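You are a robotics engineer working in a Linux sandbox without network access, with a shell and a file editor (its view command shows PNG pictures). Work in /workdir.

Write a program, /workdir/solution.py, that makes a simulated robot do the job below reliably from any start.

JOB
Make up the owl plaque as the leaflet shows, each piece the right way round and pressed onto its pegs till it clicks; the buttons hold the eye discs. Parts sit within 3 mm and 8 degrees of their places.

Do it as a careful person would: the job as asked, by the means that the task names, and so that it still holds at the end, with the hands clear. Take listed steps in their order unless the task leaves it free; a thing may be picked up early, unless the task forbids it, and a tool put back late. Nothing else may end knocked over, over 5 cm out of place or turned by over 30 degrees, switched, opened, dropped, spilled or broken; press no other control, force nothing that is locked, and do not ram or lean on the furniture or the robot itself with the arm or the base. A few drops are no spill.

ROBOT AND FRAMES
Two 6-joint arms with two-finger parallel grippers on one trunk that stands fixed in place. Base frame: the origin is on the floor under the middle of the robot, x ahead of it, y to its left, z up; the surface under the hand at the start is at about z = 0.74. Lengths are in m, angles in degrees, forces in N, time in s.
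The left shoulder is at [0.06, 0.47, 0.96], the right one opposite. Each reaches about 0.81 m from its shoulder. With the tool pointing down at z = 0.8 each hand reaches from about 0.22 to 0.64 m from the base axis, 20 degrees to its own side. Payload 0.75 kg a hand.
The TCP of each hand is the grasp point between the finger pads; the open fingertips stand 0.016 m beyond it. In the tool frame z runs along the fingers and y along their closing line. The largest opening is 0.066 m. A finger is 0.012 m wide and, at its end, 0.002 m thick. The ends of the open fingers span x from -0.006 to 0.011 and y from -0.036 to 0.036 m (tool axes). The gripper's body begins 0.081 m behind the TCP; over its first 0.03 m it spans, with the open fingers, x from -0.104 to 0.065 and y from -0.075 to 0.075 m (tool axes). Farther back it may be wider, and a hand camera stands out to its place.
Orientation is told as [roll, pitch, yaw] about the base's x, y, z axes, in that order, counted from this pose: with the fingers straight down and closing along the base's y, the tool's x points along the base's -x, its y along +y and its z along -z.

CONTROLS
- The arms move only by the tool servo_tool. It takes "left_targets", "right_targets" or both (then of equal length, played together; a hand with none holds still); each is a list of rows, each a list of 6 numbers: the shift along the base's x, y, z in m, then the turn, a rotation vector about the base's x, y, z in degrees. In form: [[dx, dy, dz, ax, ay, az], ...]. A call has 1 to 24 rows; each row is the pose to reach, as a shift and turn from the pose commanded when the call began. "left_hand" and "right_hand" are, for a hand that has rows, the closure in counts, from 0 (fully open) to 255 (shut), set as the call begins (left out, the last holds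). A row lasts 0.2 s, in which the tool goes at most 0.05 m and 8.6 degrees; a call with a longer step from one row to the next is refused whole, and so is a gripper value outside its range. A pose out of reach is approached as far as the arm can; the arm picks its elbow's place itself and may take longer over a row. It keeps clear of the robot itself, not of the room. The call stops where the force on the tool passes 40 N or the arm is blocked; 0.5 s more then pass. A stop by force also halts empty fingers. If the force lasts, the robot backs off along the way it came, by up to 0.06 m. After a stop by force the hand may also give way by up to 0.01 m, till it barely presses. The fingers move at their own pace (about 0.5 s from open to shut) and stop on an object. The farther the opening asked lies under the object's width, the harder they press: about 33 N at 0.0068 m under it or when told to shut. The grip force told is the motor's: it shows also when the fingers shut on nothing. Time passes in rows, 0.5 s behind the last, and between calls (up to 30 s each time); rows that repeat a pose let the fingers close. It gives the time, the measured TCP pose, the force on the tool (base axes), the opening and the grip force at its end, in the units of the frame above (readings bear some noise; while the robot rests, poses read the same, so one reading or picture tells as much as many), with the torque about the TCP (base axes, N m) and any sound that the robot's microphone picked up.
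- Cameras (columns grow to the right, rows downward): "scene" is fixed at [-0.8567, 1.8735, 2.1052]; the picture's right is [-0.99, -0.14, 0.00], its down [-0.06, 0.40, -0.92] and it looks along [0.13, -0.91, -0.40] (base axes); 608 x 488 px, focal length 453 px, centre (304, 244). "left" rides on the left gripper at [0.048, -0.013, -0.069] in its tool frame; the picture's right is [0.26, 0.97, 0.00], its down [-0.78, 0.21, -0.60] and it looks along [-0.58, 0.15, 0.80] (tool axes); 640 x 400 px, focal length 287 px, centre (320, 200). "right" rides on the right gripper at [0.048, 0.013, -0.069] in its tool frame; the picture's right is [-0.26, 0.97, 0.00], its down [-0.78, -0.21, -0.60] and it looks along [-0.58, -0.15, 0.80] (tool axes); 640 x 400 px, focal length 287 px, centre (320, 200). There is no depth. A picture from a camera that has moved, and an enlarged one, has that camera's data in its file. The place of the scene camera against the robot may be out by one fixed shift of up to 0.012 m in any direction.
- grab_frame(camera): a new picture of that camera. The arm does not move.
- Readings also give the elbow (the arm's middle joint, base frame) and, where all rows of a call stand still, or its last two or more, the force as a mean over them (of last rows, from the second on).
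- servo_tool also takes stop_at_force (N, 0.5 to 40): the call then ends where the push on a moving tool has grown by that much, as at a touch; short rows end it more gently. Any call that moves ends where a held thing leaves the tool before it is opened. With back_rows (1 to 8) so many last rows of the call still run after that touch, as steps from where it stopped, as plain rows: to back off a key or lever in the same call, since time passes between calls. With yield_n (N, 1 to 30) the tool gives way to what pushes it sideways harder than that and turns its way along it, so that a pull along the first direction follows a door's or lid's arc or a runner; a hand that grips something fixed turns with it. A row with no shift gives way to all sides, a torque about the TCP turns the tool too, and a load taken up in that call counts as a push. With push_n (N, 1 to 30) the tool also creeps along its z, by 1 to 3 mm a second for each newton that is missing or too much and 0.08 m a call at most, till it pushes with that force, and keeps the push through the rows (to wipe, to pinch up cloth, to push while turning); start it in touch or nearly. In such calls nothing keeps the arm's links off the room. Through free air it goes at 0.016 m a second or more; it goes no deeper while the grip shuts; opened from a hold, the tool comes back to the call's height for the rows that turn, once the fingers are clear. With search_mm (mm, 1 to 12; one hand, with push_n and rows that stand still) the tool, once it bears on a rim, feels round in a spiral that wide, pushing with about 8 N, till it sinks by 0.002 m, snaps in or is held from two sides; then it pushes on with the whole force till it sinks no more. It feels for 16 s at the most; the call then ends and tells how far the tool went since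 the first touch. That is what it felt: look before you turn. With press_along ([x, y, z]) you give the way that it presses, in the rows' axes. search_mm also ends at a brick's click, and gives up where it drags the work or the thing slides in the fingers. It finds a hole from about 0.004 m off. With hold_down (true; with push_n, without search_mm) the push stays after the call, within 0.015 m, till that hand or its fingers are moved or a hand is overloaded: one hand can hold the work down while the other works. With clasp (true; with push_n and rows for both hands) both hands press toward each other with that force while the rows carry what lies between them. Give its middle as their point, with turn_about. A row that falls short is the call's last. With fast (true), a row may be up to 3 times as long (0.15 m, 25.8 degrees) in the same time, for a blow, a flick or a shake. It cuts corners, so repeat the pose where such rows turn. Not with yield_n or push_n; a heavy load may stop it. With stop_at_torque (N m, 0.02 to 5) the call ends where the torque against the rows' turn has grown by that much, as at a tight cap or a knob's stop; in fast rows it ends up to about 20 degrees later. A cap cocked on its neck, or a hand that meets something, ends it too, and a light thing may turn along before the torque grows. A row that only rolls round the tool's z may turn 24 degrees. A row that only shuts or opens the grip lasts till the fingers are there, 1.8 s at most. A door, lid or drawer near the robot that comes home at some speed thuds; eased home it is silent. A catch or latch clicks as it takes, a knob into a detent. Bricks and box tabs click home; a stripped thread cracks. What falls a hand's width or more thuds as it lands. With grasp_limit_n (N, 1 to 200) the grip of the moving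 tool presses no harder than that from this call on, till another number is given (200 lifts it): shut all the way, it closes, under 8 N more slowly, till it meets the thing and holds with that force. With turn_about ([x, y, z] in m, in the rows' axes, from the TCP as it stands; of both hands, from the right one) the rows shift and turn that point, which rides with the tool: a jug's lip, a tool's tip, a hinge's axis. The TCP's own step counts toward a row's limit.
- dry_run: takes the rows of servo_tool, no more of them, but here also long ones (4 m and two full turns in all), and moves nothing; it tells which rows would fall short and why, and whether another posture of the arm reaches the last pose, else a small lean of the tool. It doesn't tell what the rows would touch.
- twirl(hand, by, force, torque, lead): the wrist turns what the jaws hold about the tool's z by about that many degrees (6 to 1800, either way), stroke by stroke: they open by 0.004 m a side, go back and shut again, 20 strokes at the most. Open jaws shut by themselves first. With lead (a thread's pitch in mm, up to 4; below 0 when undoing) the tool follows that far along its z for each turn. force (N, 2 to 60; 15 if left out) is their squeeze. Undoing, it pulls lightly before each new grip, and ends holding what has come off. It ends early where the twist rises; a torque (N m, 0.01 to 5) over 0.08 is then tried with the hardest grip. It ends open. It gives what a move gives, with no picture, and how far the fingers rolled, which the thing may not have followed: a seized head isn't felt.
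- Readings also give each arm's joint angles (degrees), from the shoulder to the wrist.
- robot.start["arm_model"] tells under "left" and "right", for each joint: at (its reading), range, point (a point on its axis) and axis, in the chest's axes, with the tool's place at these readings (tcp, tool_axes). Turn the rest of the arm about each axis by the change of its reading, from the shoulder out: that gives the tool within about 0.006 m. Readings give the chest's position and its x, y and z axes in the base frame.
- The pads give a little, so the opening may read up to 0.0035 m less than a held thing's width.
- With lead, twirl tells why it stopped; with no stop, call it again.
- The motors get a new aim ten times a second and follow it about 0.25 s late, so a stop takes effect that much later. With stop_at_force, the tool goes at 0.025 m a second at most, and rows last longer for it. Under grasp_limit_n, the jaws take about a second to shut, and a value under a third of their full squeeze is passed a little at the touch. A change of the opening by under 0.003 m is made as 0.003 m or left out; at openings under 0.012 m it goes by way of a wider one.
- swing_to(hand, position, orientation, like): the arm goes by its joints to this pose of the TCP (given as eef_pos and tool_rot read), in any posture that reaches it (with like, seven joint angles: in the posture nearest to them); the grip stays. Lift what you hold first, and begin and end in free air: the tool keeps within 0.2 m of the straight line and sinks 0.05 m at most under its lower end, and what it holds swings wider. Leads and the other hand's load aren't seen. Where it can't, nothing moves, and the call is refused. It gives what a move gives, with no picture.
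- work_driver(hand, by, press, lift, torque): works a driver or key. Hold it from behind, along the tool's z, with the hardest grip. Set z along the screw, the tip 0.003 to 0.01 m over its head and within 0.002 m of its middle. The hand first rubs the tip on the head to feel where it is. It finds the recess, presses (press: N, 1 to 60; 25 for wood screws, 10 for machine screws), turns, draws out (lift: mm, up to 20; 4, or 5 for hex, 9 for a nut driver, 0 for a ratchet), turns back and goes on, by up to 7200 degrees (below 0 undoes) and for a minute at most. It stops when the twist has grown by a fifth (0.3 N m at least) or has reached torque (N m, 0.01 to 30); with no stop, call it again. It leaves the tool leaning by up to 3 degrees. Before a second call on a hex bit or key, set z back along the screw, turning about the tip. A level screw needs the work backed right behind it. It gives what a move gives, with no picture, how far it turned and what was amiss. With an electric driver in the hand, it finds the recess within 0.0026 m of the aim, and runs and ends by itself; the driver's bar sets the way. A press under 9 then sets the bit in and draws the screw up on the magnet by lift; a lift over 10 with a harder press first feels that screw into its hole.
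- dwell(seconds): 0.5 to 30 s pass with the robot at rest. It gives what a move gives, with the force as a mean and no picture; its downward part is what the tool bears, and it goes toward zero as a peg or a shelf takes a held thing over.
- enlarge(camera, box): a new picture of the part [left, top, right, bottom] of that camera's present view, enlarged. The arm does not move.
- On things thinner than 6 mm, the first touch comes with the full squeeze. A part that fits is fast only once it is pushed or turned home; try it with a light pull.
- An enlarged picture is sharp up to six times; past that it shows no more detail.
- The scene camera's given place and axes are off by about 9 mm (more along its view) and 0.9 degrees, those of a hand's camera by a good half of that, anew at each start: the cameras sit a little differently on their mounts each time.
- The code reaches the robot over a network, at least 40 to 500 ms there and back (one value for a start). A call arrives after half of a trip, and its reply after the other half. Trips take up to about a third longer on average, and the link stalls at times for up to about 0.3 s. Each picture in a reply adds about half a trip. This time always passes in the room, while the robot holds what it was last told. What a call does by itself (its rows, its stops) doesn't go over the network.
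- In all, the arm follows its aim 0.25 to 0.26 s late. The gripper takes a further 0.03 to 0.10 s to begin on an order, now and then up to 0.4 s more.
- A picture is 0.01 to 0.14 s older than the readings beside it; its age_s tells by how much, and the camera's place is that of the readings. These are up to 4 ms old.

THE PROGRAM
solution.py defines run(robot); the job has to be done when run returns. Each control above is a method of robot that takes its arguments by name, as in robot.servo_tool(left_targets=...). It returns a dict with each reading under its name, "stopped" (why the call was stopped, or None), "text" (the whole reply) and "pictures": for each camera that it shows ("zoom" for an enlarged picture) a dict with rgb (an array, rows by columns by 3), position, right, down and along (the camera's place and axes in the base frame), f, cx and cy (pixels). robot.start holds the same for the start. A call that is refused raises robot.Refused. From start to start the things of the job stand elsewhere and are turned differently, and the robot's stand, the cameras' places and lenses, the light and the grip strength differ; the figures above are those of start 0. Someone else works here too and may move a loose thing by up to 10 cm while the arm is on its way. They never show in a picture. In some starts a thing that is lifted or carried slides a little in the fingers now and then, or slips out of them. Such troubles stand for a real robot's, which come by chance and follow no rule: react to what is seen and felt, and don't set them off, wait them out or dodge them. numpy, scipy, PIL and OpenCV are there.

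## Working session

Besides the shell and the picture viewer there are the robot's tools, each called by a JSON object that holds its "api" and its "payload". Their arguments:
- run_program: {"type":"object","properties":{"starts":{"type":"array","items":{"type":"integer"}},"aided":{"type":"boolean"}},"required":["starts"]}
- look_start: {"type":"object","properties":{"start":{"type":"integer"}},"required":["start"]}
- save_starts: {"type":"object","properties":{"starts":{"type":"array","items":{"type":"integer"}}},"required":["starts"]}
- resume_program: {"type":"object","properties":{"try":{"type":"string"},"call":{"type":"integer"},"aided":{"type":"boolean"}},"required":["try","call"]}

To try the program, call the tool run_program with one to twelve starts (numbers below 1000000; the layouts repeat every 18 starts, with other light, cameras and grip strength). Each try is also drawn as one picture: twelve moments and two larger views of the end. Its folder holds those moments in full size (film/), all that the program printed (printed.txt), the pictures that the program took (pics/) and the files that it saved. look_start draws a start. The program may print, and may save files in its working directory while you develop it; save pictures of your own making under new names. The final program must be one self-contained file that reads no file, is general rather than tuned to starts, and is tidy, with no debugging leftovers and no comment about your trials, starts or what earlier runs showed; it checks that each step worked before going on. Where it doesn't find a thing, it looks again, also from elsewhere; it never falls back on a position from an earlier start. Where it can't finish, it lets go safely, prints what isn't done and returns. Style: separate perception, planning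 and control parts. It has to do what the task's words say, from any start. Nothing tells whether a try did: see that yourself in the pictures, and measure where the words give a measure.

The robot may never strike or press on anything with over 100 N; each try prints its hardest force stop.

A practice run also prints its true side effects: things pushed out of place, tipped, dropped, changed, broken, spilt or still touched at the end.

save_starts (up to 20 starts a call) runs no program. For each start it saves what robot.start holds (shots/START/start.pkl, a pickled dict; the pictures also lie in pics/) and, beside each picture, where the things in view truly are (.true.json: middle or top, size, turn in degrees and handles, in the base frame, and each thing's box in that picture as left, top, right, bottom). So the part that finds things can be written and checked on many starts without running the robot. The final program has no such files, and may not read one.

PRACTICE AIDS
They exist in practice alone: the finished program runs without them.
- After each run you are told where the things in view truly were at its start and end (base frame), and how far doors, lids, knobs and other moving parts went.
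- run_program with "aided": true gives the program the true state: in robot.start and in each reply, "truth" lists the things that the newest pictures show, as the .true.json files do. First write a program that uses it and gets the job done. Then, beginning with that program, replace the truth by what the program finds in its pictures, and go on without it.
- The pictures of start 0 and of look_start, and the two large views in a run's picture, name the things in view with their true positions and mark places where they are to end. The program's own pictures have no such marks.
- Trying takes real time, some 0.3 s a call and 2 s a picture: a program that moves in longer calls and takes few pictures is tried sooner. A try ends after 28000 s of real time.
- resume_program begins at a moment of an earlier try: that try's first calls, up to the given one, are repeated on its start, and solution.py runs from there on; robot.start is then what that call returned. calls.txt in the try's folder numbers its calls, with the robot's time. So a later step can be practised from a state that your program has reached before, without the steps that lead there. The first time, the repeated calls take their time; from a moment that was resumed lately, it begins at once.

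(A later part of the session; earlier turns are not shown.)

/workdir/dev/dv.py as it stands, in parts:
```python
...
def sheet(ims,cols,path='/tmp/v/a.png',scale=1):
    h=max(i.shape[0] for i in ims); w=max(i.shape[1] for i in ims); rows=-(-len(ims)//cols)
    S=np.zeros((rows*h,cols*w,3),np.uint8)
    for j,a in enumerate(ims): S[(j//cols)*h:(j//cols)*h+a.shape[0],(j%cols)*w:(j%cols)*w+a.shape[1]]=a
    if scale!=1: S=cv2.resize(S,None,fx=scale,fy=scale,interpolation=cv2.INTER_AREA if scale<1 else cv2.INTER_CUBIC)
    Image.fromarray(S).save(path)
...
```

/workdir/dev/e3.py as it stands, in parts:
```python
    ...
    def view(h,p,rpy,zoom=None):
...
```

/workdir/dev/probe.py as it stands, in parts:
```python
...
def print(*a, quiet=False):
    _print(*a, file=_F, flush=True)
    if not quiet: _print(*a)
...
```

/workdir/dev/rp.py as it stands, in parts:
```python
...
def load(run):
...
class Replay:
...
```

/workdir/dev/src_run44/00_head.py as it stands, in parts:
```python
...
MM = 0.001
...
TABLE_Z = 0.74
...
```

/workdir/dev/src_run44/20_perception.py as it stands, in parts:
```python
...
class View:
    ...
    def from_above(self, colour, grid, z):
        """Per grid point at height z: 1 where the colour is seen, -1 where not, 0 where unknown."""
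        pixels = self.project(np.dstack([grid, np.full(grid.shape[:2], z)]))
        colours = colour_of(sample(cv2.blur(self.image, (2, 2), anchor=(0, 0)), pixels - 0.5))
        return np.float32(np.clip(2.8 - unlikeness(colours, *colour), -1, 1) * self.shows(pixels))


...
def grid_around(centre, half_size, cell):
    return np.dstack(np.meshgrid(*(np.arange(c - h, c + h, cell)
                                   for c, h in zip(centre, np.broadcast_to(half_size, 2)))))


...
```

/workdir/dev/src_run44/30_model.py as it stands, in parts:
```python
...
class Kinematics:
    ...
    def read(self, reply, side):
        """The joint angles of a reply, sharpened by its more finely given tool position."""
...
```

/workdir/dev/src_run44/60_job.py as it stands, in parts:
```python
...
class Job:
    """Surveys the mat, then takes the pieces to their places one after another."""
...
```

```bash
cd /workdir; grep -nE "standing|PUSHED|ANEW|Trying|MOVE|piece perch|fallen.*perch" runs/045_start108/log.txt | cut -c1-170 | awk -F: '$1>200' | grep -v "fallen" | head -90; cat dev/probe.py
```

```text
216:[386] standing ['(0.3315 -0.1582 0.7400 yaw -134.4 tilt 0.0)']
223:[396] standing ['(0.3331 -0.1593 0.7400 yaw -133.7 tilt 0.0)']
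225:[401] PUSHED OVER (0.3331 -0.1593 0.7400 yaw -133.7 tilt 0.0)
238:[422] standing []
257:[457] ANEW
258:Trying again: no loose perch was found.
280:[496] standing ['(0.3273 -0.1258 0.7400 yaw -141.9 tilt 0.0)', '(0.3757 -0.1875 0.7400 yaw -136.6 tilt 0.0)']
287:[506] standing ['(0.3281 -0.1253 0.7400 yaw -141.0 tilt 0.0)']
289:[511] PUSHED OVER (0.3281 -0.1253 0.7400 yaw -141.0 tilt 0.0)
302:[532] standing []
309:[542] standing []
328:[577] ANEW
329:Trying again: no loose perch was found.
351:[616] standing ['(0.3572 -0.1483 0.7400 yaw -155.9 tilt 0.0)']
358:[626] standing ['(0.3567 -0.1461 0.7400 yaw -156.2 tilt 0.0)']
360:[631] PUSHED OVER (0.3567 -0.1461 0.7400 yaw -156.2 tilt 0.0)
373:[652] standing []
392:[687] ANEW
393:Trying again: no loose perch was found.
415:[726] standing ['(0.3524 -0.1008 0.7400 yaw -153.6 tilt 0.0)', '(0.3870 -0.1820 0.7400 yaw -148.1 tilt 0.0)']
422:[736] standing ['(0.3536 -0.1015 0.7400 yaw -151.8 tilt 0.0)', '(0.3869 -0.1812 0.7400 yaw -147.7 tilt 0.0)']
424:[742] PUSHED OVER (0.3536 -0.1015 0.7400 yaw -151.8 tilt 0.0)
437:[763] === MOVE perch right tilt 0 rock 9.0 cost 2.03  clock None
439:[766] piece perch None  None  tipz 54.0
440:Trying again: the perch is not seen where it was.
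449:[780] standing ['(0.3869 -0.1795 0.7400 yaw -155.8 tilt 0.0)']
451:[785] PUSHED OVER (0.3869 -0.1795 0.7400 yaw -155.8 tilt 0.0)
478:[832] standing ['(0.3868 -0.1809 0.7400 yaw -153.8 tilt 0.0)']
503:[876] ANEW
504:Trying again: neither arm can take the perch to its place.
506:[879] === MOVE perch right tilt 0 rock 0.0 cost 2.66 DRAG (0.3514 -0.1182 0.7400 yaw 104.8 tilt 0.0) clock 2149.6
508:[882] piece perch (0.3768 -0.1324 0.7400 yaw 104.9 tilt 0.0)  [[-0.38, -0.4]] seen 0.71 agr 0.76 tipz 58.8
509:[884] piece perch (0.3769 -0.1319 0.7400 yaw 104.9 tilt 0.0)  [[-0.46, -0.51]] seen 0.72 agr 0.72 tipz 24.2
512:[892] piece perch (0.3703 -0.1339 0.7400 yaw 104.9 tilt 0.0)  [[-0.43, -0.45]] seen 0.44 agr 0.70 tipz 58.3
513:[892] === MOVE perch right tilt 0 rock 9.0 cost 1.65  clock None
515:[895] piece perch (0.3683 -0.1302 0.7400 yaw -75.0 tilt 0.0)  [[-0.49, -0.53]] seen 0.57 agr 0.68 tipz 53.0
516:[897] piece perch (0.3673 -0.1235 0.7400 yaw -75.2 tilt 0.0)  [[-0.53, -0.62], [-0.65, -0.67]] seen 0.75 agr 0.87 tipz 18.1
517:[902] piece perch (0.3673 -0.1233 0.7400 yaw -75.2 tilt 0.0)  [[-0.34, -0.44], [-0.49, -0.5]] seen 0.75 agr 0.85 tipz 3.3
556:[985] === MOVE belly left tilt 0 rock 0.0 cost 0.03  clock None
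563:Trying again: the left arm was stopped: stopped in row 5 (left hand): the held thing left the tool; the commanded pose is now the measured one.
571:[1008] === MOVE belly left tilt 0 rock 0.0 cost 0.15  clock None
609:[1092] === MOVE beak left tilt 24 rock 0.0 cost 4.18 DRAG (0.2302 0.1693 0.7400 yaw 40.3 tilt 0.0) clock 2462.1
616:[1106] === MOVE beak left tilt -8 rock 0.0 cost 0.56  clock None
645:[1163] === MOVE wing left tilt 0 rock 0.0 cost 0.02  clock 2566.2
667:[1199] === MOVE wing right tilt 0 rock 0.0 cost 0.05  clock 2620.2
698:[1251] === MOVE eye disc left tilt 0 rock 0.0 cost 0.00  clock None
716:[1299] === MOVE eye disc right tilt 0 rock 0.0 cost 0.08  clock None
731:[1331] === MOVE eye button right tilt 0 rock 0.0 cost 0.05  clock None
751:[1369] === MOVE eye button right tilt 16 rock 0.0 cost 0.84  clock 2868.8


# ---------------- development instrumentation ----------------
import pickle as _pk, time as _time, traceback as _tb
np.set_printoptions(precision=2, suppress=True, linewidth=190)
_LOG = []; _NOTES = []
_UNIT = np.array([MM, MM, MM, DEG, DEG, DEG])
class _Robot:
    def __init__(s, robot): s._r = robot; s.start = robot.start; s.Refused = robot.Refused; s.n = 0; s.truth = {}
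    def __getattr__(s, name):
        def call(**k):
            o = getattr(s._r, name)(**k); s.n += 1
            _LOG.append((name, k, {a: b for a, b in o.items() if a != 'pictures'}, {c: {a: b for a, b in p.items() if a != 'rgb'} for c, p in o.get('pictures', {}).items()}))
            known = ('stops so far', 'clock', 'left_', 'right_', 'chest', 'left joints allow', 'right joints allow')
            extra = [l for l in o['text'].split('\n') if l.strip() and not l.startswith(known)]
            if name != 'grab_frame' and (o.get('stopped') or extra): print(f'  [{s.n}] {name} stopped={o.get("stopped")} {extra}', quiet=True)
            return o
        return call
_F = open('log.txt', 'w'); _print = print
def print(*a, quiet=False):
    _print(*a, file=_F, flush=True)
    if not quiet: _print(*a)
def _say(*a): print(f'[{_R.n}]', *a, quiet=True)
def _wrap(cls, name, after):
    old = getattr(cls, name)
    def new(*a, **k):
        r = old(*a, **k); after(r, *a, **k); return r
    setattr(cls, name, new)
def _fmt(T): return f'({T[0,3]:.4f} {T[1,3]:.4f} {T[2,3]:.4f} yaw {yaw_of(T)/DEG:.1f} tilt {tilt_of(T)/DEG:.1f})'
_last = {}
def _keep(r, cal, view, name, found, *a): _last['fit'] = found; _NOTES.append((_R.n, name, view.camera.copy(), found))
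_wrap(Calibration, 'see_thing', _keep)
_wrap(Scene, 'see_board', lambda r, s, v: _say('board', r, _fmt(s.board), f'seen {_last["fit"].seen:.2f} agr {_last["fit"].agreement:.2f}' if r else '', 'tipz %.1f' % ((apply(v.tool, FINGERTIP)[2] - TABLE_Z) / MM)))
_wrap(Scene, 'see_piece', lambda r, s, v, p: _say('piece', p.shape.name, r and _fmt(r.pose), 'UPTURNED' if r and r.upturned else '', r and np.round(list(socket_lights(v, r.shape, r.pose)), 2).astype(float).round(2).tolist(), f'seen {_last["fit"].seen:.2f} agr {_last["fit"].agreement:.2f}' if r else '', 'tipz %.1f' % ((apply(v.tool, FINGERTIP)[2] - TABLE_Z) / MM)))
_wrap(Scene, 'see_held', lambda r, s, v: _say('held', r, step_between(_last['grasp'], s.held.pose) / _UNIT, 'slid' if s.grasp is s.held.pose else ''))
_wrap(Scene, 'take', lambda r, s, p, g, pinch: _last.update(grasp=g))
_wrap(Scene, 'see_seated', lambda r, s, v, p: _say('seated', p.shape.name, r))
_wrap(Scene, 'take_stock', lambda r, s, v: _say('stock', [(t.shape.name, _fmt(t.pose)) for t in s.loose], 'leaflet', None if s.leaflet is None else _fmt(s.leaflet)))
_wrap(Scene, 'find_fallen', lambda r, s, *a: _say('fallen', [(t.shape.name, _fmt(t.pose)) for t in s.loose]))
_wrap(Planner, 'next_transfer', lambda m, p, places: _say('=== MOVE', m.piece.shape.name, m.grip.side, 'tilt %.0f' % (m.grip.tilt / DEG), 'rock %.1f' % (tilt_of(m.grip.rocked) / DEG), 'cost %.2f' % m.cost, '' if m.action == PUT_ON else m.action.upper() + ' ' + _fmt(m.goal), 'clock', _LOG[-1][2].get('clock')))
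_wrap(Job, 'steer', lambda r, j, tool, *a, **k: _V and _say('steer left', gap_to(j.hand.tool, tool) / _UNIT, 'droop', j.hand.droop / DEG))
_wrap(Job, 'go', lambda r, j, tool, *a, **k: _V and _say('go left', gap_to(j.hand.tool, tool) / _UNIT, 'droop', j.hand.droop / DEG))
_wrap(Job, 'sink', lambda r, j, tool, start, *a, **k: _say('sink to %.1f' % (r / MM), 'off', gap_to(j.hand.tool, tool) / _UNIT, 'F', np.array(_LOG[-1][2][j.hand.side + '_contact_force'])))
_wrap(Hand, 'bear_down', lambda r, h, p, f: _say('bear', f, 'moved', gap_to(h.calibration.tool(h.side, p), h.tool) / _UNIT, 'F', np.array(_LOG[-1][2][h.side + '_contact_force'])))
_wrap(Hand, 'grip', lambda r, h, o: _say('grip', round(o, 4), '->', h.opening, _LOG[-1][2][h.side + '_gripper_force']))
def _after_thread(r, j, move):
    _say('THREADED', move.place.shape.name, 'bias', gap_to(move.goal, inverse(j.scene.board) @ j.hand.tool @ j.scene.held.pose) / _UNIT)
_wrap(Job, 'push_over', lambda r, j, a: _say('PUSHED OVER', _fmt(a)))
_wrap(Scene, 'patches', lambda r, *a: _say('standing', [_fmt(p) for p in r]))
_wrap(Job, 'slide_board', lambda r, j, s: _say('SLID BOARD', s, j.board_drawn))
_wrap(Job, 'thread', _after_thread)
_V = False
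def _main(robot, body):
    global _R
    _R = _Robot(robot); _pk.dump(robot.start, open('start.pkl', 'wb'))
    try: body(_R)
    except Exception: print(_tb.format_exc())
    _pk.dump((_LOG, [(n, a, c, tuple(f._replace(edges=tuple(f.edges)))) for n, a, c, f in _NOTES]), open('log.pkl', 'wb'))
class _Hybrid:
    """Replays the first n calls of a logged run, then goes live."""
    def __init__(s, robot, run, n):
        import glob
        from PIL import Image
        s.live, s.N, s.k, s.Refused = robot, n, 0, robot.Refused
        d = glob.glob(f'/workdir/runs/0{run}' + ('' if 'start' in str(run) else '_*'))[0]; s.log = _pk.load(open(d + '/log.pkl', 'rb'))[0]; s.start = _pk.load(open(d + '/start.pkl', 'rb'))
        s.files = iter(sorted((f for f in glob.glob(d + '/pics/*.png') if not f.split('/')[-1].startswith('000_')), key=lambda f: int(f.split('/')[-1].split('_')[0]))); s.Image = Image
    def __getattr__(s, name):
        def call(**k):
            if s.k >= s.N: return getattr(s.live, name)(**k)
            n, a, r, pics = s.log[s.k]; assert n == name, (s.k, n, name); s.k += 1
            return dict(r, pictures={c: dict(p, rgb=np.array(s.Image.open(next(s.files)).convert('RGB'))) for c, p in pics.items()})
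        return call
def _truth(*names):
    o = next(l[2] for l in _LOG[::-1] if l[2].get('truth'))
    return [(t['name'][4:], t['centre'], t['yaw'], t['foot_top_z']) for t in o['truth'] if any(n in t['name'] for n in names)]
```

```bash
cd /workdir; ls dev/*.py | tr '\n' ' '; echo; grep -l _Hybrid dev/x*.py; cat dev/x15.py; cat dev/at.py; cat dev/rp.py; cat dev/ed.py
```

```text
dev/at.py dev/ba1.py dev/burn.py dev/cal1.py dev/clean_run42.py dev/common.py dev/cream.py dev/cream2.py dev/ctl0.py dev/dv.py dev/e1.py dev/e2.py dev/e3.py dev/e4.py dev/e5.py dev/ed.py dev/explib.py dev/fing.py dev/harvest.py dev/harvest2.py dev/harvest3.py dev/harvest4.py dev/harvest5.py dev/held.py dev/kin.py dev/layouts.py dev/leaf.py dev/nv.py dev/outl.py dev/outl2.py dev/pecks.py dev/pics.py dev/probe.py dev/resid.py dev/rp.py dev/s54.py dev/seat.py dev/seat2.py dev/seat3.py dev/show.py dev/st.py dev/stock.py dev/stock2.py dev/stock3.py dev/surv.py dev/tr.py dev/x1.py dev/x10.py dev/x11.py dev/x12.py dev/x13.py dev/x14.py dev/x15.py dev/x16.py dev/x2.py dev/x3.py dev/x4.py dev/x5.py dev/x6.py dev/x7.py dev/x8.py dev/x9.py 
dev/x11.py
dev/x12.py
dev/x3.py
dev/x6.py
_wrap(Job, 'review', lambda r, j: _say('REVIEWED'))
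_wrap(Job, 'take_stock_anew', lambda r, j: _say('ANEW'))
def _body(r):
    j = Job(r); j.run()
    j.look_over('right', [(0.33, 0.12, 0.98, 0, 10)])
def run(robot): _main(robot, _body)
# usage: at.py run src n1 n2 ... : replays and saves the state just before each call n is answered
import sys
exec(open('/workdir/dev/rp.py').read())
import glob as _g
exec(''.join(open(f).read() for f in sorted(_g.glob(f'/workdir/dev/{sys.argv[2]}/*.py'))))
run=sys.argv[1]; want=sorted(int(a) for a in sys.argv[3:])
class Stop(BaseException): pass
class R(Replay):
    def __getattr__(s,name):
        inner=Replay.__getattr__(s,name)
        def call(**k):
            n,a,r=s.log[s.n]
            if n!=name: raise s.Refused('replayed refusal')
            if s.n+1 in want:
                sc=job.scene; cal={a:b for a,b in job.calibration.__dict__.items() if a!='arms'}
                pickle.dump(dict(cal=cal,loose=[(t.shape.name,t.pose,t.upturned) for t in sc.loose],filled=[PLACES.index(p) for p in sc.filled],leaflet=sc.leaflet,bare=sc.bare_mat,side=job.hand.side,
                   held=sc.held and (sc.held.shape.name,sc.held.pose,sc.grasp,tuple(sc.pinch)),
                   hands={k:{a:b for a,b in h.__dict__.items() if a not in('robot','calibration','arm')} for k,h in job.hands.items()}),open(f'/workdir/dev/data/other/at_{run}_{s.n+1}.pkl','wb'))
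                if s.n+1==want[-1]: raise Stop
            return inner(**k)
        return call
r=R(run); job=Job(r)
try: job.run()
except Stop: print('saved',run,want)
exec(open('/workdir/dev/dv.py').read())
def load(run):
    d=glob.glob(f'/workdir/runs/0{run}' + ('' if 'start' in str(run) else '_*'))[0]; log,notes=pickle.load(open(d+'/log.pkl','rb'))
    files=sorted((f for f in glob.glob(d+'/pics/*.png') if not os.path.basename(f).startswith('000_')),key=lambda f:int(os.path.basename(f).split('_')[0]))
    k=0; out=[]
    for name,args,rep,pics in log:
        rep=dict(rep); rep['pictures']={}
        for c,p in pics.items():
            rep['pictures'][c]=dict(p,file=files[k]); k+=1
        out.append((name,args,rep))
    return d,out,notes
def rgbof(p): return dict(p,rgb=np.array(Image.open(p['file']).convert('RGB')))
class Replay:
    Refused=RuntimeError
    def __init__(s,run,start=None):
        s.d,s.log,s.notes=load(run); s.n=0
        s.start=pickle.load(open(s.d+'/start.pkl','rb')) if os.path.exists(s.d+'/start.pkl') else pickle.load(open(f'/workdir/shots/{s.d.split("start")[-1]}/start.pkl','rb'))
    def __getattr__(s,name):
        def call(**k):
            n,a,r=s.log[s.n]; assert n==name,(s.n,n,name); s.n+=1
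            return dict(r,pictures={c:rgbof(p) for c,p in r['pictures'].items()})
        return call
import glob
def sub(a,b):
    fs=[f for f in glob.glob('/workdir/dev/src/*.py')+['/workdir/dev/probe.py'] if a in open(f).read()]
    assert len(fs)==1,(a,fs); s=open(fs[0]).read(); assert s.count(a)==1,(a,s.count(a)); open(fs[0],'w').write(s.replace(a,b))
def between(a,b,new):
    fs=[f for f in glob.glob('/workdir/dev/src/*.py') if a in open(f).read()]
    assert len(fs)==1,(a,fs); s=open(fs[0]).read(); i=s.index(a); j=len(s) if b is None else s.index(b,i+1); open(fs[0],'w').write(s[:i]+new+s[j:])
```

```bash
cd /workdir; cat dev/src/10_parts.py; sed -n 1,95p dev/src/20_perception.py
```

```text
# ======================================================================================
# The parts, the plaque and the gripper
# ======================================================================================

# Colours are (brightness, warmth, greenness): logarithms, counted from the mat's colour.
Colour = namedtuple("Colour", "mean spread")
MAT = Colour((0.0, 0.0, 0.0), (0.60, 0.14, 0.030))
BROWN = Colour((-0.2, 0.62, -0.085), (0.60, 0.16, 0.045))
BARE_WOOD = Colour((0.1, 0.48, -0.05), (0.60, 0.18, 0.050))
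GREEN = Colour((-0.25, 0.04, 0.36), (0.60, 0.16, 0.080))
YELLOW = Colour((0.1, 0.83, 0.15), (0.60, 0.20, 0.080))
CREAM = Colour((0.35, 0.15, -0.095), (0.35, 0.15, 0.033))
ORANGE = Colour((-0.4, 1.25, -0.056), (0.90, 0.20, 0.070))
PURPLE = Colour((-0.1, -0.17, -0.46), (0.60, 0.16, 0.110))
WHITE = Colour((0.45, -0.01, -0.125), (0.28, 0.11, 0.030))
BLACK = Colour((-0.95, 0.02, -0.125), (0.40, 0.14, 0.040))
DEEP_BLACK = Colour((-1.5, 0.02, -0.125), (0.50, 0.14, 0.040))
GLOSS = Colour((-0.3, 0.0, -0.125), (1.50, 0.30, 0.080))
SHEEN = Colour((-1.4, 0.05, -0.04), (0.40, 0.16, 0.100))
PAPER = Colour((0.4, 0.03, -0.125), (0.35, 0.14, 0.035))
FINGER = Colour((-1.5, 0.1, -0.11), (0.50, 0.25, 0.060))

# Points on edges, each with the edge's direction, the way out of the part, the part's colour and the
# kind of edge: a change of colour, a drop in warmth, a drop in brightness, a printed patch's border, a thin
# dark line or any step in brightness.
Contour = namedtuple("Contour", "points along outward mean spread kind")
TINT, WARMTH, SHADE, PRINT, GROOVE, CREASE = range(6)


def contour(points, along, outward, colour, kind=TINT):
    count = len(points)
    return Contour(points, along, outward, np.tile(colour.mean, (count, 1)),
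                   np.tile(colour.spread, (count, 1)), np.full(count, kind))


def level_contour(outline, height_mm, colour, kind=TINT, spacing=1.5 * MM):
    points, along = resample(outline, spacing)
    return contour(at_height(points, height_mm * MM), at_height(along, 0),
                   at_height(along[:, ::-1] * [1, -1], 0), colour, kind)


def joined(contours):
    return Contour(*(np.concatenate(column) for column in zip(*contours)))


def chosen(table, keep):
    return table._make(column[keep] for column in table)


def carried(outline, pose):
    return outline._replace(points=apply(pose, outline.points), along=outline.along @ pose[:3, :3].T,
                            outward=outline.outward @ pose[:3, :3].T)


class Shape:
    """A flat part: an outline drawn up from z = 0 to its height, with x towards the owl's head.

    `sockets_mm` tells where along x it has holes for pegs that show only from below.
    """
    CHAMFER_MM, FOOT_MM, RIM_COLOUR = 0.7, 1.1, None

    def __init__(self, name, outline, height_mm, colour, sockets_mm=(), marks=(), edge=TINT):
        self.name, self.outline, self.height, self.colour = name, outline, height_mm * MM, colour
        self.sockets_mm, self.seat_middle = sockets_mm, np.mean(sockets_mm or 0) * MM
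        self.radius = np.linalg.norm(outline, axis=1).max()
        self.round = np.linalg.norm(outline, axis=1).min() > 0.95 * self.radius
        self.corners = np.vstack([at_height(outline, 0), at_height(outline, self.height)])
        self.rim = level_contour(outline, height_mm - self.CHAMFER_MM, self.RIM_COLOUR or colour, edge)
        self.marks = list(marks)
        self._nearest = KDTree(self.rim.points[:, :2])

    def _facing(self, eye):
        """Which of the rim's points lie on the side of an eye, and the foot below them."""
        near = np.sum((eye - self.rim.points) * self.rim.outward, axis=1) > 0
        return near, chosen(self.rim._replace(points=at_height(self.rim.points[:, :2], self.FOOT_MM * MM)), near)

    def seen_from(self, eye, lifted=False):
        """The edges that show to an eye at this point; a lying part's foot is lost in its shadow."""
        near, foot = self._facing(eye)
        bevel = near[:, None] * ([0, 0, 1] - self.rim.outward) * self.CHAMFER_MM * MM / 2
        kinds = np.where(near, CREASE if lifted else SHADE, self.rim.kind)
        rim = self.rim._replace(points=self.rim.points + bevel, kind=kinds)
        if not lifted:
            return joined([rim] + self.marks)
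        side_shows = np.sum((eye - rim.points) * rim.outward, axis=1) > 0.12 * np.linalg.norm(eye)
        return joined([chosen(rim, side_shows | ~near), foot] + self.marks)

    @staticmethod
    def is_socket(spot, around):
        """Whether a spot of this brightness, in a face of that brightness, is an open socket."""
        return spot < around - 0.2

    def room(self, points):
        """How far points lie beside the part (negative inside it), or twice as far as above it."""
        index = self._nearest.query(points[..., :2])[1]
        offsets = (points - self.rim.points[index]) * [1, 1, 0]
        beside = np.copysign(np.linalg.norm(offsets, axis=-1), np.sum(offsets * self.rim.outward[index], axis=-1))
        return np.maximum(beside, 2 * (points[..., 2] - self.height))


class Button(Shape):
    """Black and glossy: from afar only its silhouette shows; from near, the ring on top or the mirroring side."""
    CHAMFER_MM, FOOT_MM, RIM_COLOUR = 1.2, 0, DEEP_BLACK
    RING = level_contour(oval(0, 10, 10, 48), 10, GLOSS, GROOVE)

    def seen_from(self, eye, lifted=False):
        near, foot = self._facing(eye)
        if np.linalg.norm(eye) > 0.18:
            detail = foot
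        elif np.linalg.norm(eye[:2]) < eye[2]:
            detail = self.RING
        else:
            detail = contour(foot.points, foot.along, foot.outward, SHEEN, CREASE)
        return joined([chosen(self.rim, ~near), detail])

    @staticmethod
    def is_socket(spot, around):
        """The socket hardly shows, but on the top a bright cross is in its stead."""
        return spot < min(around + 0.3, -0.3)


# A piece, or any other flat thing, at a pose. Upside down, a piece has the same outline and keeps its pose.
Thing = namedtuple("Thing", "shape pose upturned", defaults=[False])

BOARD_MM, SHOULDER_MM = 9, 19
PEG, POST = Shape("peg", oval(0, 3, 3), 16, BARE_WOOD), Shape("post", oval(0, 4.5, 4.5), 26, BARE_WOOD)
SHORT_PEGS = [(-90, 36), (-90, -36), (-51, 0), (-9, 0), (29, 0), (-28, 51), (2, 51), (-28, -51), (2, -51)]
EYE_POSTS = [(63, 31), (63, -31)]
PEGS = [Thing(shape, flat(x * MM, y * MM, 0, 0)) for shape, spots in ((PEG, SHORT_PEGS), (POST, EYE_POSTS))
        for x, y in spots]
MIDDLE_PEG = flat(-9 * MM, 0, 0, BOARD_MM * MM)
PEG_TOPS = [level_contour(oval(0, 2.05, 2.05) + peg.pose[:2, 3], peg.shape.height / MM, BARE_WOOD, SHADE, 0.9 * MM)
            for peg in PEGS]
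BOARD = Shape("board", mirrored([
    (102.5, 0), (101.8, 11.1), (99.8, 21.9), (99.6, 25.7), (101.2, 29.1), (119.2, 59.3), (119.7, 61.3),
    (118.9, 63.4), (116.8, 64.3), (69.7, 66.3), (66.8, 66.6), (60.9, 67.8), (55.9, 68.2), (49.8, 67.6),
    (45.8, 66.6), (41.2, 64.7), (35.2, 61.2), (33.4, 60.8), (30.8, 61.4), (20.5, 67.5), (12.2, 71),
    (4.4, 73.4), (-3.4, 75.1), (-12.4, 75.9), (-16.4, 76), (-27.5, 75.2), (-33.4, 74), (-40.2, 72.2),
    (-47.7, 69.2), (-52.3, 67.2), (-61.8, 61.6), (-65, 59.1), (-71.1, 53.9), (-73.6, 52.5), (-75.3, 52.3),
    (-93.3, 52.2), (-96.4, 52), (-99.5, 51.2), (-101.8, 49.1), (-102.7, 47.1), (-103, 45),
    (-103.1, 0)]), BOARD_MM, BROWN, marks=PEG_TOPS)
PERCH = Shape("perch", mirrored([
    (64.9, 0), (64.9, 3), (64.4, 5.1), (63.2, 6.7), (61.8, 7.5), (60, 7.9), (-60, 7.9), (-61.8, 7.5),
    (-63.2, 6.7), (-64.4, 5.1), (-64.9, 3), (-64.9, 0)]), 11, GREEN, (-36, 36),
    marks=[level_contour(oval(x, 2.15, 7.3), 11, YELLOW, PRINT) for x in (-17, -11.8, -6.6, 6.6, 11.8, 17)])
BELLY = Shape("belly", mirrored([
    (39.9, 0), (39.7, 2.9), (38.8, 6.1), (37.6, 9), (36.3, 11), (33, 14.5), (30.8, 16.2), (27.9, 17.7),
    (24.7, 18.9), (20.3, 19.8), (-3.6, 23.3), (-8.7, 23.8), (-15.7, 23.8), (-20, 23), (-25.4, 20.9),
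    (-28.9, 19), (-31.6, 16.9), (-34.5, 14.1), (-36.8, 11.1), (-38.6, 7.2), (-39.5, 4), (-39.9, 0)]),
    11, CREAM, (-21, 21))
BEAK = Shape("beak", mirrored([
    (12.9, 0), (12.7, 0.9), (8.3, 9.2), (7.4, 10.1), (6.6, 10.4), (5.7, 10.4), (-11.4, 2.1),
    (-12.5, 1.2), (-12.9, 0)]), 11, ORANGE, (3,), edge=WARMTH)
WING = Shape("wing", mirrored([
    (41.9, 0), (41.6, 2.9), (40.9, 5.3), (39.7, 7.6), (37.8, 10), (35.6, 11.7), (33.1, 13), (30.6, 13.7),
    (27.7, 14), (18.5, 14), (-3.7, 13.2), (-9.1, 12.7), (-11.9, 12.2), (-17, 10.9), (-24.7, 8.4),
    (-40, 2.9), (-40.7, 2.4), (-41.6, 1.3), (-41.9, 0)]), 11, PURPLE, (-6, 24))
DISC = Shape("eye disc", oval(0, 22.9, 22.9, 48), 10, WHITE,
             marks=[level_contour(oval(0, 5.1, 5.1)[::-1], 10, WHITE, SHADE)])
BUTTON = Button("eye button", oval(0, 13, 13, 48), 10, BLACK, (0,))
PIECES = (PERCH, BELLY, WING, DISC, BUTTON, BEAK)


class Place:
    """Where a piece belongs on the board, how far up its pegs stand, and whether it clicks onto them."""

    def __init__(self, shape, x_mm, y_mm, z_mm=BOARD_MM, yaw=0, peg_mm=7, clicks=True):
        self.shape, self.pose = shape, flat(x_mm * MM, y_mm * MM, yaw, z_mm * MM)
        self.peg_height, self.clicks = peg_mm * MM, clicks


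STEPS = [[Place(PERCH, -90, 0, yaw=90 * DEG)],
         [Place(BELLY, -30, 0)],
         [Place(BEAK, 26, 0)],
         [Place(WING, -22, y) for y in (51, -51)],
         [Place(DISC, x, y, peg_mm=17, clicks=False) for x, y in EYE_POSTS],
         [Place(BUTTON, x, y, SHOULDER_MM) for x, y in EYE_POSTS]]
PLACES = [place for step in STEPS for place in step]

# Ways to pinch a piece: the middle between the pads, the turn of the tool against the piece, the width.
Pinch = namedtuple("Pinch", "x y yaw width")


def pinches(x_mm, y_mm, yaw_deg, width_mm):
    return [Pinch(x_mm * MM, y_mm * MM, (yaw_deg + half) * DEG, width_mm * MM) for half in (0, 180)]


PINCHES = {PERCH: pinches(0, 0, 0, 16), BELLY: pinches(-8, 0, 0, 47.5), WING: pinches(9, 0, 0, 27.2),
           BEAK: pinches(2.8, -1.6, 25.9, 19.2) + pinches(2.8, 1.6, -25.9, 19.2),
           DISC: pinches(0, 0, 0, 45.6)[:1], BUTTON: pinches(0, 0, 0, 26)[:1], PEG: pinches(0, 0, 0, 6)[:1]}

LEAFLET_SIZE = np.array([0.193, 0.42, 0.265])

# The robot refuses to take a hand behind and below this edge of its platform, or into an arm's pedestal.
PLATFORM_FRONT, PLATFORM_TOP = 0.178, 0.843
PEDESTAL_RADIUS, PEDESTAL_TOP = 0.11, 0.95

FULL_OPENING = 66 * MM
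TOOL_DOWN = np.diag([-1.0, 1, -1, 1])
FINGERTIP, PADS = np.array([(3.3, 0, 16.6), (3.3, 0, 13.6)]) * MM
FINGERTIP_WIDTH = 10 * MM

# The finger on the tool's +y side, with its pad at y = 0: its blade and knuckle, and three of its edges.
FINGER_HULLS = [np.array(hull) * MM for hull in (
    [(8.3, 0, 16.6), (8.3, 1.6, 16.6), (-1.7, 0, 16.6), (-1.7, 1.6, 16.6), (19, 25, -35), (22, 5, -42),
     (-23, 5, -45), (-23, 26, -45)],
    [(19, 5, -37), (19, 27, -37), (29, 5, -46), (29, 27, -46), (30, 5, -58), (30, 27, -58),
     (-23, 5, -45), (-23, 27, -45)])]
FINGER_EDGES = [((7, 0, 16.6), (-0.3, 0, 16.6), (0, 0, 1), 8),
                ((8.71, 2.49, 14.6), (13.94, 13.93, -11.4), (1, 1, 0), 16),
                ((-2.34, 0.18, 14.6), (-13.69, 3.22, -18.4), (-1, -1, 0), 16)]
# The gripper's body: the front of the camera on its +x side, then three cuts with the fingers' rail and the tail.
GRIPPER_BODY = np.vstack([np.array([(63, 20, -56), (63, 0, -56), (63, -20, -56)]) * MM] + [
    at_height(np.vstack([outline, (outline + np.roll(outline, 1, axis=0)) / 2]), z)
    for tail, z in ((-25, -0.078), (-112, -0.1), (-112, -0.2))
    for outline in [mirrored([(63, 0), (63, 20), (16, 74), (-16, 74), (tail, 16), (tail, 0)])]])


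def finger_hulls(opening):
    return [(hull + [0, opening / 2, 0]) * [1, side, 1] for hull in FINGER_HULLS for side in (1, -1)]


def finger_contour(opening):
    parts = []
    for (first, last, outward, count), side in itertools.product(FINGER_EDGES, (1, -1)):
        mirror = np.array([1, side, 1])
        points = (np.linspace(first, last, count) * MM + [0, opening / 2, 0]) * mirror
        along = (points[-1] - points[0]) / np.linalg.norm(points[-1] - points[0])
        parts.append(contour(points, np.tile(along, (count, 1)), np.tile(outward * mirror, (count, 1)), FINGER))
    return joined(parts)


# ======================================================================================
# Perception
# ======================================================================================

def colour_of(rgb):
    logs = np.log(np.maximum(rgb, 0.01))
    red, green, blue = np.moveaxis(logs, -1, 0)
    return np.stack([logs.mean(axis=-1), red - blue, green - (red + blue) / 2], axis=-1)


def unlikeness(colours, mean, spread):
    return np.linalg.norm((colours - np.float32(mean)) / np.float32(spread), axis=-1)


def sample(image, pixels):
    pixels = np.float32(pixels) - 0.5
    return cv2.remap(image, pixels[..., 0], pixels[..., 1], cv2.INTER_LINEAR,
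                     borderMode=cv2.BORDER_REPLICATE)


class View:
    """A hand camera's picture, balanced on the mat's colour, and the posture it was taken in."""

    def __init__(self, picture, side, joints, calibration, last_mat):
        self.side, self.joints, self.calibration = side, joints, calibration
        self.refresh()
        self.focal, self.centre = picture["f"], np.array([picture["cx"], picture["cy"]])
        rgb = cv2.GaussianBlur(np.float32(picture["rgb"]), (0, 0), 0.6) + 8
        light, warmth, green = np.moveaxis(colour_of(cv2.blur(rgb, (5, 5))[::3, ::3]), -1, 0)
        on_mat = (green > 0.09) & (green < 0.3) & (np.abs(warmth) < 0.45) & (light > 3.9)
        if on_mat.mean() > 0.02:
            self.mat = np.median(rgb[::3, ::3][on_mat], axis=0)
        else:
            self.mat = last_mat
        # A burnt-out patch has lost its tint; a warm white suits all the pale parts.
        rgb[np.all(picture["rgb"] > [249, 249, 220], axis=-1)] *= np.float32([1.07, 1, 0.93])
        self.image = rgb / self.mat
        self.hidden = np.zeros(rgb.shape[:2], np.uint8)

    def refresh(self):
        """Take the tool's and the camera's poses from the calibration as it now stands."""
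        self.tool = self.calibration.tool(self.side, self.joints)
        self.camera = self.tool @ self.calibration.mount(self.side)
        return self

    def project(self, points, camera=None):
        local = apply(inverse(self.camera if camera is None else camera), points)
        return self.centre + self.focal * local[..., :2] / np.maximum(local[..., 2:], 5 * MM)

    def lines_up(self, first, second):
        """Whether two poses lie on one line of sight, so that they may be one thing seen at two depths."""
        near, far = (pose[:3, 3] - self.camera[:3, 3] for pose in (first, second))
        return np.linalg.norm(np.cross(near, far)) < 8 * MM * np.linalg.norm(far)

    def without(self, hulls, margin=5):
        """The same view with these convex bodies masked out."""
        other = copy.copy(self.refresh())
        other.hidden = self.hidden.copy()
        for hull in hulls:
            if apply(inverse(self.camera), hull)[:, 2].min() > 0:
                corners = cv2.convexHull(np.int32(self.project(hull)))
                cv2.fillConvexPoly(other.hidden, corners, 1)
                cv2.polylines(other.hidden, [corners], True, 1, 2 * margin + 1)
        return other

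    def shows(self, pixels, border=3):
        height, width = self.hidden.shape
        inside = np.all((pixels > border) & (pixels < [width - border, height - border]), axis=-1)
        column, row = np.moveaxis(np.int32(pixels * inside[..., None]), -1, 0)
        return inside & (self.hidden[row, column] == 0)

    def from_above(self, colour, grid, z):
        """Per grid point at height z: 1 where the colour is seen, -1 where not, 0 where unknown."""
        pixels = self.project(np.dstack([grid, np.full(grid.shape[:2], z)]))
        colours = colour_of(sample(cv2.blur(self.image, (2, 2), anchor=(0, 0)), pixels - 0.5))
        return np.float32(np.clip(2.8 - unlikeness(colours, *colour), -1, 1) * self.shows(pixels))


# Edges found in a picture: the part's points, the pixels and normals that they belong on, and weights.
Edges = namedtuple("Edges", "points pixels normals weights")
# A fitted pose, its edges in the first view, the share of them in sight and the share of those that agree.
Fit = namedtuple("Fit", "pose edges seen agreement")


def edge_scores(profile, outline, gap):
    """How much each step of each profile, less `gap` steps at its ends, looks like the edge sought."""
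    smooth = ndimage.gaussian_filter1d(profile, 1.2, axis=1)
    red, green, blue = np.moveaxis(ndimage.gaussian_filter1d(profile, 1.4, axis=1, order=1), -1, 0)
    fade, kind = -(red + green + blue) / 3, outline.kind[:, None]
    tint = np.sqrt((0.3 * fade) ** 2 + (red - blue) ** 2 + (2 * green - red - blue) ** 2)
    slope = np.choose(kind, [tint, tint, fade, tint, -2 * np.gradient(fade, axis=1), 2 * np.abs(fade)])
    colours = colour_of(smooth)
    unlike = unlikeness(colours, outline.mean[:, None], outline.spread[:, None])
    inner, outer = np.s_[:, :-2 * gap], np.s_[:, 2 * gap:]
    light = colours[..., 0]
```

```bash
cd /workdir; cat dev/x12.py; cat > dev/pat.py <<'E'
# replays a run and keeps the votes of every find_patches call
import sys
exec(open('/workdir/dev/rp.py').read())
import glob as _g
exec(''.join(open(f).read() for f in sorted(_g.glob('/workdir/dev/src_run44/*.py'))))
run=sys.argv[1]; last=int(sys.argv[2])
class Stop(BaseException): pass
class R(Replay):
    def __getattr__(s,name):
        inner=Replay.__getattr__(s,name)
        def call(**k):
            if s.log[s.n][0]!=name: raise s.Refused('replayed refusal')
            if s.n+1>last: raise Stop
            return inner(**k)
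        return call
old=find_patches; kept=[]
def find_patches(views,shape,centre,half_size):
    grid=grid_around(centre,half_size,1.5*MM)
    votes=np.array([view.from_above(shape.colour,grid,TABLE_Z+8*MM) for view in views])
    kept.append((r.n,shape.name,grid,votes,[(t.shape.name,t.pose) for t in job.scene.loose],job.scene.board))
    return old(views,shape,centre,half_size)
r=R(run); job=Job(r)
try: job.run()
except Stop: pass
pickle.dump(kept,open(f'/workdir/dev/data/other/pat_{run}.pkl','wb')); print([k[0] for k in kept])
E
time python dev/pat.py 45_start108 790
```

```text
def run(robot): _main(_Hybrid(robot, '34_start54', 190), lambda r: Job(r).run())
Trying again: the right arm was stopped: stopped in row 5 (right hand): the held thing left the tool; the commanded pose is now the measured one.
Trying again: no loose perch was found.
Trying again: no loose perch was found.
Trying again: no loose perch was found.
Trying again: no loose perch was found.
Trying again: no loose perch was found.
Trying again: the perch is not seen where it was.
[86, 138, 148, 174, 202, 276, 286, 312, 386, 396, 422, 496, 506, 532, 542, 616, 626, 652, 726, 736, 780]
real	7m6.431s
user	6m55.198s
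sys	0m8.623s
```

```bash
cd /workdir; cat > dev/pat2.py <<'E'
exec(open('/workdir/dev/rp.py').read())
import glob as _g
exec(''.join(open(f).read() for f in sorted(_g.glob('/workdir/dev/src/*.py'))))
kept=pickle.load(open('/workdir/dev/data/other/pat_45_start108.pkl','rb')); ims=[]
for n,name,grid,votes,loose,board in kept:
    if grid.shape[0]>200: continue
    agreed=(np.sum(votes>0,axis=0)>=2)&(votes.sum(axis=0)>np.abs(votes).sum(axis=0)/2)
    im=np.dstack([np.sum(votes<0,0)*30,np.sum(votes>0,0)*50,agreed*255]).astype(np.uint8)
    im=cv2.resize(im,(320,320),interpolation=cv2.INTER_NEAREST); cv2.putText(im,str(n),(5,20),0,.7,(255,255,0),2); ims.append(im)
sheet(ims[:12],4)
E
python dev/pat2.py; grep -n "def sheet" -A8 dev/dv.py
```

```text
9:def sheet(ims,cols,path='/tmp/v/a.png',scale=1):
10-    h=max(i.shape[0] for i in ims); w=max(i.shape[1] for i in ims); rows=-(-len(ims)//cols)
11-    S=np.zeros((rows*h,cols*w,3),np.uint8)
12-    for j,a in enumerate(ims): S[(j//cols)*h:(j//cols)*h+a.shape[0],(j%cols)*w:(j%cols)*w+a.shape[1]]=a
13-    if scale!=1: S=cv2.resize(S,None,fx=scale,fy=scale,interpolation=cv2.INTER_AREA if scale<1 else cv2.INTER_CUBIC)
14-    Image.fromarray(S).save(path)
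15-def draw(view,fits,k=1,mask=True):
16-    im=np.clip(view.image*view.mat-8,0,255); im=(255*(im/255)**.8).astype(np.uint8)
17-    if mask: im[cv2.morphologyEx(view.hidden,cv2.MORPH_GRADIENT,np.ones((2,2)))>0]=(0,0,255)
```

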